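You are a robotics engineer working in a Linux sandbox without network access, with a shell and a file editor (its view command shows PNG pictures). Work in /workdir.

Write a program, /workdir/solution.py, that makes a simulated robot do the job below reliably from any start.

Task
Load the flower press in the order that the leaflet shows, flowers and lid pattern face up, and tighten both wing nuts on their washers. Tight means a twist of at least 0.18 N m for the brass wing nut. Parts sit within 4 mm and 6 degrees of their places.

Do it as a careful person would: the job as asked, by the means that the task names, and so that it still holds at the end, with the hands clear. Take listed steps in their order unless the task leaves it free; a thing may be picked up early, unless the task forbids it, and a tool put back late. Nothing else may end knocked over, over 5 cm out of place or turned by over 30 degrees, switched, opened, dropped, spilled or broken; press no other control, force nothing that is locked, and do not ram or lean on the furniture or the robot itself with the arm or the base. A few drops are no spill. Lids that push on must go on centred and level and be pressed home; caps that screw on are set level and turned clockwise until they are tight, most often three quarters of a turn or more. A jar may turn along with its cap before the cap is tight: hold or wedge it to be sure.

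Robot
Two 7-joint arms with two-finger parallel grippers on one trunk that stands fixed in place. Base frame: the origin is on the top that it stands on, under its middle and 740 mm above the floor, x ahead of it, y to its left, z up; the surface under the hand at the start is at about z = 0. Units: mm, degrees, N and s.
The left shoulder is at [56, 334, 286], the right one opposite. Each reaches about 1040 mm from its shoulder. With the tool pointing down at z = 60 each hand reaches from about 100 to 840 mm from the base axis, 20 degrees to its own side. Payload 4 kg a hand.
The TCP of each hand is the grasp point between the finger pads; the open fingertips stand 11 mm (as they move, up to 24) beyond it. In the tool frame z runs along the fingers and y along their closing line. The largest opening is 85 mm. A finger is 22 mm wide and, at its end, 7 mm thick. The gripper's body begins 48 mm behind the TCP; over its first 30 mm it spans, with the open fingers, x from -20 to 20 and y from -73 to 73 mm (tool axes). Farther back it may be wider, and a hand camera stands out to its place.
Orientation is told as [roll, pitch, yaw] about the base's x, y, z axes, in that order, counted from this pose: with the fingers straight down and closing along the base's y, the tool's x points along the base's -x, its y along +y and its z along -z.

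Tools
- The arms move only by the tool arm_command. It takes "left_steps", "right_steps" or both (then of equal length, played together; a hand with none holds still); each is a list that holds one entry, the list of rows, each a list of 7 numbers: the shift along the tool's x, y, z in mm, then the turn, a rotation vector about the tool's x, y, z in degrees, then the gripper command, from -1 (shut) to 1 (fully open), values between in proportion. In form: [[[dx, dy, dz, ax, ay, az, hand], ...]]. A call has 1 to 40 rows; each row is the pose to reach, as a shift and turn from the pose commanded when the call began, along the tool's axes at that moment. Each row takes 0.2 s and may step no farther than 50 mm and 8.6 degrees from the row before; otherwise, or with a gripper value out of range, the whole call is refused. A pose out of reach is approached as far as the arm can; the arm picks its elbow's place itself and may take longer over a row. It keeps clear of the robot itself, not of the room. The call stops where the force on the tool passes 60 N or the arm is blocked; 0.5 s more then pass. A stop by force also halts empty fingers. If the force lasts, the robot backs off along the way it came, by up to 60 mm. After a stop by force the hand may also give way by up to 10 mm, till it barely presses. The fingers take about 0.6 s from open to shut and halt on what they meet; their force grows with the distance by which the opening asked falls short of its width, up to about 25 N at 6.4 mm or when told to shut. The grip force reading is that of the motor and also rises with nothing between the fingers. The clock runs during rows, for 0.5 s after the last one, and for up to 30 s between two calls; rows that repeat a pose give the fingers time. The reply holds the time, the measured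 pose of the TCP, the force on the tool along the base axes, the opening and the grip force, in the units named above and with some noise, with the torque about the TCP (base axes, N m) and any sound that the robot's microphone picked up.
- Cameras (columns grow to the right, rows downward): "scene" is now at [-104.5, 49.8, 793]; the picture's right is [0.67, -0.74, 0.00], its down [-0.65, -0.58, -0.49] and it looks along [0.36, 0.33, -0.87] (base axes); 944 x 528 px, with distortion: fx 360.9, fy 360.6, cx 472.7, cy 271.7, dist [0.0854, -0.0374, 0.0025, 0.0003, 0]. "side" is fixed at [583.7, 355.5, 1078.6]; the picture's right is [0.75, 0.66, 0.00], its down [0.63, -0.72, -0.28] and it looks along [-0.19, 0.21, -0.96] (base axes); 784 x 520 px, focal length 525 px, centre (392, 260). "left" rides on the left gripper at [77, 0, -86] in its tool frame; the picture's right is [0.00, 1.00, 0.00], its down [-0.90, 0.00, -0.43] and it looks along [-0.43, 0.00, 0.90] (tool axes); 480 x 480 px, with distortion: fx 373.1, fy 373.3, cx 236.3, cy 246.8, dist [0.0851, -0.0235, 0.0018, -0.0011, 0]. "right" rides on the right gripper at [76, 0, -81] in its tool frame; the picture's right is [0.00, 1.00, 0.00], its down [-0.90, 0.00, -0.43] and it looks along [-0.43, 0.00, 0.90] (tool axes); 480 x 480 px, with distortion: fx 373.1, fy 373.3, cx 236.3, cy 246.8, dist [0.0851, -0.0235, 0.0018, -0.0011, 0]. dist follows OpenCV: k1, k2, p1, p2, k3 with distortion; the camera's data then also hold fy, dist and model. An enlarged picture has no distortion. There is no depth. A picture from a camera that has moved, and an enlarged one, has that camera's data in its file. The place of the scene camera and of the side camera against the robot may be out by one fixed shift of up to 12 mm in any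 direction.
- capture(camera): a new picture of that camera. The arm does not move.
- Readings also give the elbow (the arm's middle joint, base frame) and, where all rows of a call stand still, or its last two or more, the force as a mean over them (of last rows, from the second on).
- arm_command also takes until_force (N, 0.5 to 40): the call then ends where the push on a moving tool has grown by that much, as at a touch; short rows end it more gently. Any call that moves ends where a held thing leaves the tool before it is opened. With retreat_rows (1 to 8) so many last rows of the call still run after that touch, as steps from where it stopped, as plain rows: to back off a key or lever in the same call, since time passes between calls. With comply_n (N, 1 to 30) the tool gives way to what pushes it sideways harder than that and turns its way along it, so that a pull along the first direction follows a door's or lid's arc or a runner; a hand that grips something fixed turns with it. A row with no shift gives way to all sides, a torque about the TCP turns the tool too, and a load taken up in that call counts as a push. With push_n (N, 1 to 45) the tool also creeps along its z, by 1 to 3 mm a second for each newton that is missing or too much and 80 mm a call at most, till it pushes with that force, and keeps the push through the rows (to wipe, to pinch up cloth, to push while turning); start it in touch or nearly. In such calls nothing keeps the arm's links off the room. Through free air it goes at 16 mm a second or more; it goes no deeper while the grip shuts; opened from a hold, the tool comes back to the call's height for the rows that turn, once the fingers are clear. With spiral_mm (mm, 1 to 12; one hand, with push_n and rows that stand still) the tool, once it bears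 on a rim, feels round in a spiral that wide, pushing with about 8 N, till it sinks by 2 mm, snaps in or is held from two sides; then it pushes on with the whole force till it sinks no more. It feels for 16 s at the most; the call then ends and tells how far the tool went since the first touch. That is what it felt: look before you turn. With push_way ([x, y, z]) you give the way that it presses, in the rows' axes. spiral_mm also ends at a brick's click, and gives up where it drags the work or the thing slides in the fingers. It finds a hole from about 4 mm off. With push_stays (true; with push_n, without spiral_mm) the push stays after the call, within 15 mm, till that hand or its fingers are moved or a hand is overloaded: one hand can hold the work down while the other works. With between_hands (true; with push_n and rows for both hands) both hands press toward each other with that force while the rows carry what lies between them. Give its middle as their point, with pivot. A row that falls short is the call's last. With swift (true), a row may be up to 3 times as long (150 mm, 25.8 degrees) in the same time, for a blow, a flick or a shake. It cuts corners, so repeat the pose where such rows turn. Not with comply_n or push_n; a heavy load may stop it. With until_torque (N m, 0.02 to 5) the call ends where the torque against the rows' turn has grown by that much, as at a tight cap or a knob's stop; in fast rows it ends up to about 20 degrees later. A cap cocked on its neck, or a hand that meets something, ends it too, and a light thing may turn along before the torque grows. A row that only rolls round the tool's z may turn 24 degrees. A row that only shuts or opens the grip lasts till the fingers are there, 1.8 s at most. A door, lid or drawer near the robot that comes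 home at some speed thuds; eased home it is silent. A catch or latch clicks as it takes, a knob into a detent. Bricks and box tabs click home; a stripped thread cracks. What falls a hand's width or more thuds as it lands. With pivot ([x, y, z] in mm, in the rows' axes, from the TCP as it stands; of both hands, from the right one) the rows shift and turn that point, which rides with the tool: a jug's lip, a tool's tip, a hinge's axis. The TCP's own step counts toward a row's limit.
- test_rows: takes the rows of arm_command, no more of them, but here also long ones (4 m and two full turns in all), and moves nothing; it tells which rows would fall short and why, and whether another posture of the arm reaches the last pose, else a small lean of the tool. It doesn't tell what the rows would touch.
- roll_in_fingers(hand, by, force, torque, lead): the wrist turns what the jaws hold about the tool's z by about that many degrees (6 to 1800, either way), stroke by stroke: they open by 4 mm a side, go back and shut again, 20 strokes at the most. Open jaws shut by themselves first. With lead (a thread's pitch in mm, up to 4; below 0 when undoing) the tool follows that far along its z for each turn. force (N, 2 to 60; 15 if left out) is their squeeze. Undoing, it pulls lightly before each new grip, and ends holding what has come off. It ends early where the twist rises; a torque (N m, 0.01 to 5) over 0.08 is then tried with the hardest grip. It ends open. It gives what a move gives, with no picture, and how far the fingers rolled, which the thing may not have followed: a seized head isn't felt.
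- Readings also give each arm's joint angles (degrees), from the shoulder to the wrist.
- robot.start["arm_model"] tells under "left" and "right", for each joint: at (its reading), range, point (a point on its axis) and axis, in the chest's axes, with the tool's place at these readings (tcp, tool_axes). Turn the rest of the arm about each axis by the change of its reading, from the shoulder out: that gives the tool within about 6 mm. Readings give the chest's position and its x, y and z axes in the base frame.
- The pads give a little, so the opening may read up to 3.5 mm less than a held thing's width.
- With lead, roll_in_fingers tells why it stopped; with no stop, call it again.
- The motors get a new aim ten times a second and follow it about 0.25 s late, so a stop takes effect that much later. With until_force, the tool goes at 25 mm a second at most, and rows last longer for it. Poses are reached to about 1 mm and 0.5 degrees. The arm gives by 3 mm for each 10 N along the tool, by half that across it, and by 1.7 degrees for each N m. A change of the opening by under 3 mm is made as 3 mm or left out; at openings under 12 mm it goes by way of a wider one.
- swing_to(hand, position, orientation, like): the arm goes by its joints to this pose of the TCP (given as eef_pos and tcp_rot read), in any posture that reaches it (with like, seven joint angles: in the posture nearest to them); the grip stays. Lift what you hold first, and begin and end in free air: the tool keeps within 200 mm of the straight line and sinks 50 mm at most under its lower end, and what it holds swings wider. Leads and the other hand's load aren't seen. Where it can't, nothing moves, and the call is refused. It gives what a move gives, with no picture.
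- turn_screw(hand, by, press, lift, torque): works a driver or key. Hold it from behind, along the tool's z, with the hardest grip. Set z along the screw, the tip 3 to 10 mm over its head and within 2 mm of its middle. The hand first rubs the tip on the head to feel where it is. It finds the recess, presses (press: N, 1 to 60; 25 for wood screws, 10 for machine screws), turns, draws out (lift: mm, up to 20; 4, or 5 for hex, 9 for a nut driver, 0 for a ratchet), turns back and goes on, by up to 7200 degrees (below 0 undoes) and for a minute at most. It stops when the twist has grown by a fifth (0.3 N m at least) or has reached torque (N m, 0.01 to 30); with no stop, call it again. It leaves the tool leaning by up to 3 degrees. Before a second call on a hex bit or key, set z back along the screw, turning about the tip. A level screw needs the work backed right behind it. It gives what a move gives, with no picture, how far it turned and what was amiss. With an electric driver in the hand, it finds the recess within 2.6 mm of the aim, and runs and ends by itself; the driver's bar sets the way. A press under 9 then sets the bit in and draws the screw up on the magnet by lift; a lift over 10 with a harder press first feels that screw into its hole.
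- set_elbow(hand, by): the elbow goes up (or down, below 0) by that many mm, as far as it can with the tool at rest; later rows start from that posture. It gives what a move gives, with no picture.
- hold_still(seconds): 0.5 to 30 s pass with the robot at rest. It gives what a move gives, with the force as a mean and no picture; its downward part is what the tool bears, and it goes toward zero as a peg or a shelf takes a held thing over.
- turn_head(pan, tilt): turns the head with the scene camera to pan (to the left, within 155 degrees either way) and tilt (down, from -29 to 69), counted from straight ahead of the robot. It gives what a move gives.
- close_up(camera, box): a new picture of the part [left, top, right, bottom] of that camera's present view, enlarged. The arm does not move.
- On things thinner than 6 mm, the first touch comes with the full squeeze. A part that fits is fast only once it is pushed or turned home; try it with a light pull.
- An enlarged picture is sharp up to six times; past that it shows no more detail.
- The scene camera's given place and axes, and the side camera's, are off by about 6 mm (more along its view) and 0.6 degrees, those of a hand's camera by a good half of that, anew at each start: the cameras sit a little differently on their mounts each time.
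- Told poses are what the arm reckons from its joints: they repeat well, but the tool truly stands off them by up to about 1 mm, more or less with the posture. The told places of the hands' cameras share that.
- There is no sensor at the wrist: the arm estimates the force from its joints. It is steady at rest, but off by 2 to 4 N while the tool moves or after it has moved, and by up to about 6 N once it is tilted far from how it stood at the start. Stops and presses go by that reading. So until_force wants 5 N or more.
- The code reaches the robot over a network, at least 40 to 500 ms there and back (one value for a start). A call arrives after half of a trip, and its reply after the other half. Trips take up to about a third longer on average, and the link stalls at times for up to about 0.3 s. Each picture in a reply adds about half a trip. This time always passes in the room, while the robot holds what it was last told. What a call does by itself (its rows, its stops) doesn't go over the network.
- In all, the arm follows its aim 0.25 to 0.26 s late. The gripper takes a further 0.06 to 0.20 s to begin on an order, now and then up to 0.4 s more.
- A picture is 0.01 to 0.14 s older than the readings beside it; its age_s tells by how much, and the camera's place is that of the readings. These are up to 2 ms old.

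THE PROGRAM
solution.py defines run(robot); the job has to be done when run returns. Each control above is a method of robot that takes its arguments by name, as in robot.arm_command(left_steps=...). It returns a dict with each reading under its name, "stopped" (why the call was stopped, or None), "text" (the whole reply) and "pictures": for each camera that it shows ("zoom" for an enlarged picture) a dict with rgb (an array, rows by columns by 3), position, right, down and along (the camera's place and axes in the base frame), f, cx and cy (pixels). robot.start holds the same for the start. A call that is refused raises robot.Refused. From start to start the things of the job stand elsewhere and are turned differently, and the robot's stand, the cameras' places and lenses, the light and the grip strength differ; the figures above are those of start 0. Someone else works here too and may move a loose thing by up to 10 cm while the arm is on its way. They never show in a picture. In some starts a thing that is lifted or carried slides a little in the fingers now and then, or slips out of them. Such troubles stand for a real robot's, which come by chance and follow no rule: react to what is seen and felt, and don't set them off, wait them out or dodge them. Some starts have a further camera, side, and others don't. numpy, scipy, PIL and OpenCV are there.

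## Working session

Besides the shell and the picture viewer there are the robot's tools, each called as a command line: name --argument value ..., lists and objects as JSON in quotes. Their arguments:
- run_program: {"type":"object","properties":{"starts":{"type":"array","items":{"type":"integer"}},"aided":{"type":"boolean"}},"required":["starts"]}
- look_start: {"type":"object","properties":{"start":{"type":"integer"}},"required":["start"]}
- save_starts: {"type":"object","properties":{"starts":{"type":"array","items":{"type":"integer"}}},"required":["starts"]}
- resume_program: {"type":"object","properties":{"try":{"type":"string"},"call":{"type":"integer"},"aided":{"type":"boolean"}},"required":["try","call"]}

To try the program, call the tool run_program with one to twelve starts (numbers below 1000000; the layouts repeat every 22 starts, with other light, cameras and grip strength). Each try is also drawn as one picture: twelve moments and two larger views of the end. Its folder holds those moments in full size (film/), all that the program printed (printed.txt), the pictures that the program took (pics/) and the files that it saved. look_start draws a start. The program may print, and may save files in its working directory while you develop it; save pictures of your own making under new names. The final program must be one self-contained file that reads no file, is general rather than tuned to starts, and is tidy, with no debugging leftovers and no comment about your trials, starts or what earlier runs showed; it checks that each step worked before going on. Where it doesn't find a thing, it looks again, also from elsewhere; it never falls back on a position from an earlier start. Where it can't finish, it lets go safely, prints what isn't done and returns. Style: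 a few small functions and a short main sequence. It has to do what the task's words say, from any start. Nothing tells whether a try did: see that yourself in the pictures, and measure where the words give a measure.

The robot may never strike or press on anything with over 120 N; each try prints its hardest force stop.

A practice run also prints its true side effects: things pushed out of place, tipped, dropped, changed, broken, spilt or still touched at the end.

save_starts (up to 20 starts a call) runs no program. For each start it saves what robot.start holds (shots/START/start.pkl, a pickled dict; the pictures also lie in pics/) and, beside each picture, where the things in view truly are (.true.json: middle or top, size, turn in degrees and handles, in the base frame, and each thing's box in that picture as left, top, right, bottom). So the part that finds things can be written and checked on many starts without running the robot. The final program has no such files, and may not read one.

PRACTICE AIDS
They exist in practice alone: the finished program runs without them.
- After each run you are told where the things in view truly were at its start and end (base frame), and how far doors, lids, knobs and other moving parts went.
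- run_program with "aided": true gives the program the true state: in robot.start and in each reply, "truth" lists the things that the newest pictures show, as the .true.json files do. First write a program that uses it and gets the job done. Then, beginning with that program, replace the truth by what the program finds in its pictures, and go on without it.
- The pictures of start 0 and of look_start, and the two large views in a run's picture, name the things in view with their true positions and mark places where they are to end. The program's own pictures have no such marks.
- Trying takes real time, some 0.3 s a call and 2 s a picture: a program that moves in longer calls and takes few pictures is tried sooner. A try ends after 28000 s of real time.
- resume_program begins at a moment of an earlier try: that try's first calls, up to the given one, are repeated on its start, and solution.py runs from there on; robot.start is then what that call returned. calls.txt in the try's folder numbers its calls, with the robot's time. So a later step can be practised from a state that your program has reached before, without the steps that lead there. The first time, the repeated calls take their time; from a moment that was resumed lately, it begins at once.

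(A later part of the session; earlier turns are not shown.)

```bash
cd /workdir; for s in 12 13 19; do grep -B3 -E 'TROUBLE.*row [34] \(' runs/034_start$s/log.txt | sed -e 's/ T \[.*//; s/  */ /g' | cut -c1-140; done; grep -h -E 'left the tool' runs/03[234]*/log.txt | grep -v injected | cut -d' ' -f10-14 | tr '\n' ';'; grep -n -E '^ *(3[3-9]|4[0-2]) ' runs/034_start12/calls.txt | cut -c1-200 | head; sed -n 1,3p runs/034_start12/calls.txt | cut -c1-200
```

```text
layer card [636.52 493.65 16.29] ypr[-0.17 -0.23 0.01] s0.98/1.00 card (0, 180, 0)
52s at grip [636.6 493.8 30.8] [179.8 0. 0.1] err [-0.14 0.27 0.17] gap 68.5 F [-1.7 -0.4 1.6]
54s gripped [636.7 493.9 30.9] [179.8 0. 0.1] err [-0.04 0.37 0.27] gap 53.9 F [-1.6 -0.4 1.6]
TROUBLE the part has slipped out of the fingers 55.7 stopped in row 4 (left hand): the held thing left the tool; the commanded pose is now t
layer fern [640.19 581.82 15.99] ypr[ 5.79 -0.28 -0.29] s0.95/1.00 fern (0, 180, 0)
216s at grip [640.1 581.9 32.6] [-174.3 -0.1 -0.2] err [-0.73 0.13 -0.04] gap 68.0 F [-1.3 -1.2 1.9]
217s gripped [643. 580.9 39. ] [-174.1 0.4 0.2] err [ 2.17 -0.87 6.36] gap 0.0 F [-1.1 -2.2 8.2]
TROUBLE the part has slipped out of the fingers 218.7 stopped in row 4 (left hand): the held thing left the tool; the commanded pose is now 
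--
477s touched [506.7 521.3 31.2] [-32.2 -2.6 1.8] err [0. 0. 0.] gap 68.8 F [-1. -2. 1.7]
478s at grip [506.5 521.3 31.3] [-32.2 -2.6 1.9] err [-0.2 0. -0.5] gap 68.8 F [-1.2 -1.9 0.9]
480s gripped [509.2 523.1 40.1] [-32.2 -3.1 2.4] err [2.5 1.8 8.3] gap 0.0 F [-1.7 -0.7 15.3]
TROUBLE the part has slipped out of the fingers 481.3 stopped in row 4 (left hand): the held thing left the tool; the commanded pose is now 
layer fern [635.73 573.61 16.38] ypr[177.19 0.55 -0.59] s0.92/1.00 fern (0, 0, 0)
205s at grip [636.1 574.2 32.8] [177.3 0.1 0.2] err [-0.38 0.53 -0.33] gap 68.0 F [-1.8 -0.3 0.6]
207s gripped [639.1 572.4 38.8] [177.2 0.4 -0.1] err [ 2.62 -1.27 5.67] gap 0.0 F [-0.5 -2.9 6.2]
TROUBLE the part has slipped out of the fingers 208.1 stopped in row 3 (left hand): the held thing left the tool; the commanded pose is now 
on the way 64.2 stopped;on the way 644.8 stopped;on the way 158.2 stopped;236.0 stopped in row 8;341.3 stopped in row 7;185.2 stopped in row 4;84.8 stopped in row 9;55.7 stopped in row 4;218.7 stopped in row 4;481.3 stopped in row 4;208.1 stopped in row 3;85.8 stopped in row 13;281.1 stopped in row 12;594.5 stopped in row 4;33:33 48.4 s arm_command
34:34 48.6 s capture
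35:35 50.4 s arm_command
36:36 52.5 s arm_command
37:37 54.4 s arm_command
38:38 55.7 s arm_command
39:39 57.6 s arm_command
40:40 59.1 s arm_command
41:41 61.6 s arm_command
42:42 62.9 s arm_command
1 1.9 s arm_command
2 2.1 s capture
3 8.7 s arm_command
```

```bash
cd /workdir && wc -l src/*.py dev/dbg.py
```

```text
  331 src/a_core.py
  105 src/b_fit.py
  127 src/c_boards.py
  202 src/d_bench.py
  185 src/e_layers.py
  134 src/f_small.py
   46 src/g_washers.py
  251 src/h_nuts.py
   39 src/z_main.py
   36 dev/dbg.py
 1456 total
```

```bash
cd /workdir && cat src/a_core.py src/b_fit.py
```

```text
"""Load the flower press as its leaflet shows and tighten both wing nuts (mm, degrees, N)."""
import contextlib
from functools import partial

import cv2
import numpy as np
from numpy.linalg import norm
from scipy import ndimage, optimize
from scipy.spatial.transform import Rotation

UP = np.array([0.0, 0.0, 1.0])
DOWNWARD = np.diag([-1.0, 1.0, -1.0])
UPPER_ARM, FOREARM, WRIST, HEADROOM = 421.0, 314.0, 310.0, 78.0


class Trouble(Exception):
    """A step did not come out as it should."""


def expect(condition, complaint):
    if not condition:
        raise Trouble(complaint)


# Geometry

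def turn(vector):
    return Rotation.from_rotvec(vector, degrees=True).as_matrix()


def turn_of(matrix):
    return Rotation.from_matrix(matrix).as_rotvec(degrees=True)


def spin(yaw):
    return turn(UP * yaw)


def wrap(angle, period=360.0):
    return (angle + period / 2) % period - period / 2


def bearing(vector):
    return np.degrees(np.arctan2(vector[1], vector[0]))


def attitude(yaw, lean=0.0, roll=0.0):
    """Tool axes; a positive lean swings the hand's camera over the top."""
    return Rotation.from_euler('xyz', [roll, lean, yaw], degrees=True).as_matrix() @ DOWNWARD


def angles_of(axes):
    return Rotation.from_matrix(axes @ DOWNWARD).as_euler('xyz', degrees=True)[::-1]


def block(xs, ys, zs):
    return np.array([[x, y, z] for x in xs for y in ys for z in zs], float)


def ring(radius, centre=(0, 0, 0), count=24):
    angle = np.linspace(0, 2 * np.pi, count, endpoint=False)
    return np.stack([np.cos(angle), np.sin(angle), 0 * angle], -1) * radius + centre


class Pose:
    """A place with axes; for a fitted thing also the share of its edges that show and that the picture bears out."""

    def __init__(self, place, axes=np.eye(3), support=0.0, seen=0.0):
        self.place, self.axes, self.support, self.seen = np.array(place, float), axes, support, seen

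    def __add__(self, shift):
        return Pose(self.place + shift, self.axes)

    def __matmul__(self, other):
        return Pose(self.at(other.place), self.axes @ other.axes)

    def inverse(self):
        return Pose(-self.place @ self.axes, self.axes.T)

    def at(self, points):
        return self.place + np.asarray(points, float) @ self.axes.T

    def turned(self, vector):
        return Pose(self.place, self.axes @ turn(vector))

    def lifted_to(self, height):
        return Pose([*self.place[:2], height], self.axes)

    def gap_to(self, other):
        return norm((self.place - other.place)[:2])

    @property
    def yaw(self):
        return bearing(self.axes[:, 0])

    @property
    def tilt(self):
        return np.degrees(np.arccos(np.clip(self.axes[2, 2], -1, 1)))


def finger_length(gap):
    """How far the fingertips stand beyond the TCP at this opening."""
    return np.sqrt(57.15 ** 2 - (gap / 2 - 5.2) ** 2) - 32.5


def gripper_solids(gap, spare=0.0):
    """The fingers and their links as convex bodies in the tool frame."""
    tip, inner = finger_length(gap), gap / 2
    finger = np.vstack([block([-11 - spare, 11 + spare], [inner - spare, inner + 7 + spare], [tip + spare]),
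                        block([-11 - spare, 11 + spare], [inner - spare, inner + 13 + spare], [tip - 38])])
    links = np.vstack([block([-19, 19], [inner + 4, inner + 33], [tip - 42]), block([-19, 19], [inner + 4, 62], [-55])])
    return [finger, finger * [1, -1, 1], links, links * [1, -1, 1]]


# The robot

def camera_pose(picture):
    axes = np.array([picture[k] for k in ('right', 'down', 'along')]).T
    return Pose(picture['position'], Rotation.from_matrix(axes).as_matrix())


class View:
    """A hand camera's picture with its place in the base frame."""

    def __init__(self, picture, hand):
        self.rgb, self.gap = picture['rgb'], hand.gap
        self.tool = Pose(hand.now.place, camera_pose(picture).axes @ hand.camera.axes.T)
        self.told = self.tool @ hand.camera
        self.focal = np.array([picture['f'], picture.get('fy', picture['f'])])
        self.centre = np.array([picture['cx'], picture['cy']])
        self.dist = np.array(picture.get('dist', np.zeros(5)), float)
        self.correct(hand.mount)
        self.prepare()

    def prepare(self):
        self.colour = self.rgb.astype(np.float32)
        self.clear = np.pad(np.full(np.subtract(self.rgb.shape[:2], 4), 255, np.uint8), 2)
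        for solid in gripper_solids(self.gap, 1.2):
            self.hide(self.tool.at(solid))

    def correct(self, mount):
        """Apply the camera's shift and turn on its mount, given in tool axes."""
        self.eye = self.told.place + self.tool.axes @ mount[:3]
        self.axes = turn(self.tool.axes @ mount[3:]) @ self.told.axes

    def project(self, points):
        local = (points - self.eye) @ self.axes
        flat = np.clip(local[..., :2] / np.maximum(local[..., 2:], 1e-3), -1.2, 1.2)
        x, y, (k1, k2, p1, p2, k3) = flat[..., 0], flat[..., 1], self.dist
        r = x * x + y * y
        bend = np.stack([2 * p1 * x * y + p2 * (r + 2 * x * x), p1 * (r + 2 * y * y) + 2 * p2 * x * y], -1)
        return (flat * (1 + r * (k1 + r * (k2 + r * k3)))[..., None] + bend) * self.focal + self.centre

    def slid(self, points, height):
        """The points at this height that show at the same places of the picture."""
        return self.eye + (points - self.eye) * (height - self.eye[2]) / (points[..., 2:] - self.eye[2])

    def middle(self, height):
        """The point at this height that shows in the middle of what the fingers leave of the picture."""
        return self.slid(self.eye + self.axes @ [0, -0.11, 1], height)

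    def pixels(self, places, image=None):
        flat = places.reshape(-1, 2).astype(np.float32)
        padded = np.pad(flat, ((0, 1024 - len(flat) % 1024), (0, 0))).reshape(-1, 1024, 2)
        values = cv2.remap(self.colour if image is None else image, padded, None, cv2.INTER_LINEAR)
        values = values.reshape(padded.size // 2, -1)
        return values[:len(flat)].reshape(*places.shape[:-1], values.shape[1])

    def sees(self, places):
        return self.pixels(places, self.clear)[..., 0] > 250

    def hide(self, corners):
        """Leave out the part of the picture that this convex body covers."""
        cv2.fillConvexPoly(self.clear, cv2.convexHull(self.project(corners).astype(np.int32)), 0)

    def plan(self, pose, half, grain=1.0):
        """A patch of a pose's x-y plane as seen from above: its x and y, its colours and which of them show."""
        x, y = np.meshgrid(*(np.arange(-h, h + grain / 2, grain) for h in half))
        places = self.project(pose.at(np.stack([x, y, 0 * x], -1)))
        return x, y, self.pixels(places), self.sees(places)


class Hand:
    """One arm with its gripper and camera."""

    def __init__(self, robot, side):
        self.robot, self.side, self.sign = robot, side, 1 if side == 'left' else -1
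        self.shoulder = np.array(robot.start['arm_model'][side]['point'][1]) + robot.start['chest position']
        self.mount, self.burden = np.zeros(6), np.zeros((1, 3))
        self.note(robot.start)
        self.aim, self.aim_gap = self.now, min(self.gap, 85.0)
        self.camera = self.now.inverse() @ camera_pose(robot.start['pictures'][side])

    def note(self, reply):
        self.reply = reply
        self.now = Pose(reply[f'{self.side}_eef_pos'], attitude(*reply[f'{self.side}_tcp_rot'][::-1]))
        self.gap = reply[f'{self.side}_finger_gap']
        self.force = np.array(reply[f'{self.side}_wrist_force'])
        self.torque = np.array(reply[f'{self.side}_ft_torque'])
        self.joints = np.array(reply[f'{self.side}_joint angles'])

    def play(self, poses, **options):
        """Run through these poses, one a row; tell whether the arm was stopped on the way."""
        for first in range(0, len(poses), 40):
            part = poses[first:first + 40]
            steps = [self.aim.inverse() @ pose for pose in part]
            rows = [np.r_[step.place, turn_of(step.axes), self.aim_gap / 42.5 - 1].tolist() for step in steps]
            self.note(self.robot.arm_command(**{f'{self.side}_steps': [rows]}, **options))
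            self.aim = self.now if self.reply['stopped'] or 'out of reach' in self.reply['text'] else part[-1]
            if self.reply['stopped']:
                expect('left the tool' not in self.reply['stopped'], 'the part has slipped out of the fingers')
                return True
        return False

    @staticmethod
    def path(start, goal, step=45.0, swing=None, arch=1):
        """Rows along a line, turning by the given yaw or else the short way round; an arch puts off the change of height."""
        begin, shift = angles_of(start.axes), goal.place - start.place
        change = wrap(angles_of(goal.axes) - begin)
        change[0] = change[0] if swing is None else swing
        count = int(max(norm(shift * [1, 1, arch]) / step, norm(change) / 8.0)) + 1
        return [Pose(start.place + shift * [k, k, k ** arch], attitude(*(begin + change * k))) for k in np.arange(1, count + 1) / count]

    def move(self, goal, step=45.0, rest=1, **options):
        return self.play(self.path(self.aim, goal, step) + [goal] * rest, **options)

    def feel(self, goal, force=8.0):
        """Go gently to a pose; tell whether something was touched before it."""
        return self.move(goal, step=4.0, until_force=force)

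    def trimmed(self, goal):
        """The aim that makes up for what the joints fell short by in the last move."""
        expect(norm(self.aim.place - self.now.place) < 4 and 'out of reach' not in self.reply['text'], 'the arm does not get there')
        return self.aim @ self.now.inverse() @ goal

    def sink(self, goal):
        """Come straight down to a pose exactly."""
        self.move(goal + UP * 9, step=10.0)
        for height in (4, 0):
            self.move(self.trimmed(goal + UP * height), rest=2)

    def grip(self, gap):
        self.aim_gap = float(np.clip(gap, 0, 85))
        self.play([self.aim])

    def limbs(self, pose):
        """The wrist, and the highest place that the elbow can take, with the tool at this pose."""
        wrist = pose.at([0, 0, -WRIST])
        line = wrist - self.shoulder
        span = norm(line)
        along = np.clip((UPPER_ARM ** 2 + span ** 2 - FOREARM ** 2) / (2 * span), -UPPER_ARM, UPPER_ARM)
        above = UP - line * line[2] / span ** 2
        return wrist, self.shoulder + line / span * along + above / norm(above) * np.sqrt(UPPER_ARM ** 2 - along ** 2)

    def wrist_angles(self, pose):
        """The wrist's bend, and its twist from the middle of its range."""
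        wrist, elbow = self.limbs(pose)
        x, y, z = (wrist - elbow) @ pose.axes
        return np.degrees(np.arctan2(np.hypot(x, y), z)), np.degrees(np.arctan2(y, x))

    def ease(self, pose):
        """How far the arm stays from its limits at this pose, roughly in degrees."""
        span, (bend, twist) = norm(self.limbs(pose)[0] - self.shoulder), self.wrist_angles(pose)
        return min((span - 245) / 2, (730 - span) / 2, 117 - bend, bend - 8, 175 - abs(twist))

    def easiest(self, poses, enough=20.0):
        """The first of these poses that the arm takes with ease, or else the least strained one."""
        return max(poses, key=lambda pose: min(self.ease(pose), enough))

    def crossing(self, start, goal):
        """Rows between two high poses that turn the way round that the wrist allows and strain the arm least."""
        sweep = wrap(bearing(self.limbs(goal)[0] - self.shoulder) - bearing(self.limbs(start)[0] - self.shoulder))
        twist = wrap(self.wrist_angles(goal)[1] + 180 * (self.joints[5] < 0))
        wanted = twist + self.sign * self.joints[6] + sweep
        yaws = angles_of(start.axes)[0], angles_of(goal.axes)[0]
        swing = wanted + wrap(yaws[1] - yaws[0] - wanted)
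        early, late = Pose(start.place, goal.axes), Pose(goal.place, start.axes)
        first, last = Pose(start.place, attitude(yaws[0])), Pose(goal.place, attitude(yaws[1]))
        arches = (3, 2, 1) if start.place[2] > goal.place[2] + 100 else (1,)
        ways = [self.path(start, goal, swing=swing, arch=arch) for arch in arches]
        ways += [self.path(start, first) + self.path(first, last, swing=swing, arch=arches[0]) + self.path(last, goal),
                 self.path(start, late, arch=arches[0]) + self.path(late, goal, swing=swing),
                 self.path(start, early, swing=swing) + self.path(early, goal, arch=arches[0])]
        eases = [min(12.0, *(self.ease(pose) for pose in way)) for way in ways]
        return next(way for way, ease in zip(ways, eases) if ease >= max(eases) - 2)

    def clear(self, pose, height=0.0):
        """The pose raised to this height, and so far that the fingers and their load pass over all the work."""
        return pose.lifted_to(max(pose.place[2], height, HEADROOM + 35, HEADROOM - (self.burden @ pose.axes[2]).min()))

    def travel(self, goal, height=0.0):
        """Rise, cross over and come down at the pose."""
        self.unfold(goal)
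        start, over = self.clear(self.aim, height), self.clear(goal, height)
        rows = self.path(self.aim, start) if start.place[2] > self.aim.place[2] else []
        expect(not self.play(rows + self.crossing(start, over) + [over] * 2), 'the arm was stopped on its way')
        self.unfold(goal)
        sag = self.limbs(self.aim)[1][2] - self.reply[f'{self.side}_elbow'][2]
        if sag > 25:
            self.note(self.robot.set_elbow(hand=self.side, by=float(sag)))
        miss = self.now.place - self.aim.place
        self.aim = self.now if norm(miss) > 2 else self.aim + 0.3 * miss
        if norm(self.aim.place - goal.place) > 1.5:
            expect(not self.move(goal, rest=2), 'the arm was stopped on its way')

    def unfold(self, goal):
        """If the shoulder or the wrist is bent backwards and the hand is empty, swing into the plain posture high over a pose."""
        if self.aim_gap > 0 and (self.joints[5] < 0 or self.joints[1] < 0 and abs(self.joints[2]) > 60):
            say(self, 'unfold')
            high = goal.lifted_to(max(goal.place[2], 300))
            self.move(self.aim.lifted_to(high.place[2]))
            like = [-self.sign * bearing(high.place - self.shoulder), 25, 0, 65, 0, 90, -self.sign * self.wrist_angles(high)[1]]
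            with contextlib.suppress(self.robot.Refused):
                self.note(self.robot.swing_to(hand=self.side, position=high.place.tolist(), like=np.array(like).tolist(),
                                              orientation=angles_of(high.axes)[::-1].tolist()))
                self.aim = self.now

    def stance(self, point, axes, distance, pixel=(240, 170)):
        """The pose with these axes from which the point shows at this pixel from this far."""
        ray = self.camera.axes @ np.append((np.array(pixel) - 240) / 373, 1)
        return Pose(point - axes @ (self.camera.place + self.mount[:3] + distance * ray / norm(ray)), axes)

    def look(self):
        return View(self.robot.capture(camera=self.side)['pictures'][self.side], self)

    def enlarge(self, view, point, half):
        """A closer picture of what lies within this distance of a point of the present view."""
        size = np.clip(half * view.focal[0] / norm(point - view.eye), 40, 200)
        middle = np.clip(view.project(point), size, len(view.rgb) - size)
        box = np.round([*(middle - size), *(middle + size)]).astype(int).tolist()
        return View(self.robot.close_up(camera=self.side, box=box)['pictures']['zoom'], self)


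# Fitting shapes to pictures

class Shape:
    """What draws a thing's edges in a picture: closed lines, and the outlines of convex solids."""

    def __init__(self, lines=(), solids=(), pitch=1.0):
        self.lines, self.solids, self.pitch = list(lines), list(solids), pitch

    def edges(self, view, pose):
        """Points on the edges in the thing's own frame, and the edges' normals in the picture."""
        drawn = [view.project(pose.at(solid)).astype(np.float32) for solid in self.solids]
        orders = [cv2.convexHull(flat, returnPoints=False)[:, 0] for flat in drawn]
        points, normals = [], []
        lines = [line for line in self.lines if not orders or line[0, 2] < pose.inverse().at(view.eye)[2]]
        for k, loop in enumerate([solid[order] for solid, order in zip(self.solids, orders)] + lines):
            loop = np.vstack([loop, loop[:1]])
            way = np.append(0, np.cumsum(norm(np.diff(loop, axis=0), axis=1)))
            marks = np.arange(self.pitch / 2, way[-1] - 0.05, self.pitch)
            here, ahead = (np.stack([np.interp(marks + d, way, c) for c in loop.T], -1) for d in (0, 0.05))
            flat = view.project(pose.at(here))
            along = view.project(pose.at(ahead)) - flat
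            keep = norm(along, axis=1) > 0.3 * np.percentile(norm(along, axis=1), 90) + 1e-9
            for j, order in enumerate(orders):
                if j != k < len(orders):
                    keep &= np.array([cv2.pointPolygonTest(drawn[j][order], tuple(p), False) < 0 for p in flat], bool)
            points.append(here[keep])
            normals.append(along[keep, ::-1] * [1, -1] / norm(along[keep], axis=1)[:, None])
        return np.vstack(points), np.vstack(normals)


def nearest_edges(view, flat, normals, reach):
    """How far along each normal the best colour edge lies (pixels), how strong it is, and whether it shows."""
    steps = np.arange(-np.ceil(reach) - 3, np.ceil(reach) + 3.1, 0.5)
    lines = flat[:, None] + normals[:, None] * steps[:, None]
    beside = normals[:, None, ::-1] * [1, -1]
    colours = sum(view.pixels(lines + beside * k) for k in (-1, 0, 1)) / 3
    slope = norm(ndimage.gaussian_filter1d(colours, 1.6, axis=1, order=1), axis=2) * 2
    peaks = (slope >= np.roll(slope, 1, 1)) & (slope >= np.roll(slope, -1, 1)) & (np.abs(steps) <= reach)
    best = np.clip(np.argmax(peaks * np.sqrt(slope) * (1 - 0.5 * (steps / (reach + 1)) ** 2), axis=1), 1, len(steps) - 2)
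    low, top, high = (slope[np.arange(len(flat)), best + k] for k in (-1, 0, 1))
    shift = steps[best] + 0.25 * np.clip((high - low) / np.maximum(2 * top - low - high, 1e-6), -1, 1)
    return shift, top * peaks.any(1), view.sees(lines[:, [3, len(steps) // 2, -4]]).all(1)


def refine(views, shape, pose, freedom, reach=4.0, tolerance=0.35):
    """Fit a pose to the pictures' edges; freedom is the spread of its three shifts and three turns in its own axes."""
    freedom = np.array(freedom, float)
    free = np.flatnonzero(freedom)

    def moved(values):
        change = np.zeros(6)
        change[free] = values * freedom[free]
        return pose @ Pose(change[:3], turn(change[3:]))

    def misfit(values):
        now = moved(values)
        return np.concatenate([((view.project(now.at(points)) - goal) * normals).sum(1)
                               for view, points, goal, normals in matches] + [values])

    values = np.zeros(len(free))
    for span in (reach, reach, reach / 2, reach / 4, 0, 0):
        now, matches, hits, total = moved(values), [], [], 1
        for view in views:
            scale = view.focal[0] / norm(now.place - view.eye)
            points, normals = shape.edges(view, now)
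            flat = view.project(now.at(points))
            shift, strength, shows = nearest_edges(view, flat, normals, max(span * scale, 2 * tolerance * scale, 2.0))
            good, unit = shows & (strength > 2.5), max(max(tolerance, span / 3) * scale, 0.7)
            matches.append((view, points[good], (flat + normals * shift[:, None])[good], normals[good] / unit))
            hits.append((good & (np.abs(shift) < unit))[shows])
            total += len(points)
        values = optimize.least_squares(misfit, values, loss='cauchy', f_scale=0.6, max_nfev=8).x
    hits, result = np.concatenate(hits), moved(values)
    result.support, result.seen = hits.sum() / max(len(hits), 8), len(hits) / total
    return result


def seek(view, shape, poses, radius, grain):
    """Where the picture's edges match the shape in one of these poses, shifted level by up to a radius; the best first."""
    centre = poses[0].place
    size = int(max(norm(part, axis=1).max() for part in shape.lines + shape.solids) * 1.3 / grain) + 2
    x, y, colours, shows = view.plan(Pose(centre), [(round(radius / grain) + size) * grain] * 2, grain)
    smooth = cv2.GaussianBlur(np.sqrt(colours), (0, 0), 0.8)
    slopes = (cv2.Sobel(smooth, cv2.CV_32F, 1, 0) + 1j * cv2.Sobel(smooth, cv2.CV_32F, 0, 1)) / 8
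    field = (slopes ** 2).sum(2) / ((np.abs(slopes) ** 2).sum(2) + 0.012) * ndimage.binary_erosion(shows, iterations=2)
    stretch = view.project(centre + np.eye(3)[:2]) - view.project(centre)
    scores = []
    for pose in poses:
        points, normals = shape.edges(view, pose)
        cells = (view.slid(pose.at(points), centre[2]) - centre)[:, :2] / grain
        kernel = np.zeros((2 * size + 1, 2 * size + 1), complex)
        np.add.at(kernel, tuple(np.clip(cells.round().astype(int) + size, 0, 2 * size).T[::-1]),
                  np.exp(2j * np.angle(normals @ stretch.T @ [1, 1j])) / len(points))
        scores.append(cv2.filter2D(field.real, -1, kernel.real) + cv2.filter2D(field.imag, -1, kernel.imag))
    best, which = np.max(scores, 0) * (np.hypot(x, y) <= radius), np.argmax(scores, 0)
    peaks = sorted(map(tuple, np.argwhere((best == ndimage.maximum_filter(best, size // 2 + 1)) & (best > 0.15))), key=lambda at: -best[at])
    return [Pose(poses[which[at]].place + [x[at], y[at], 0], poses[which[at]].axes, best[at]) for at in peaks[:12]]


def locate(view, shape, poses, radius, grain, freedom, count=2):
    """Search round these poses and fit the best matches; the support is zero where there is none."""
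    fits = [refine([view], shape, pose, freedom, 5 * grain, grain) for pose in seek(view, shape, poses, radius, grain)[:count]]
    return max(fits + [Pose(poses[0].place, poses[0].axes)], key=lambda pose: pose.support * min(pose.seen + 0.4, 1))
```

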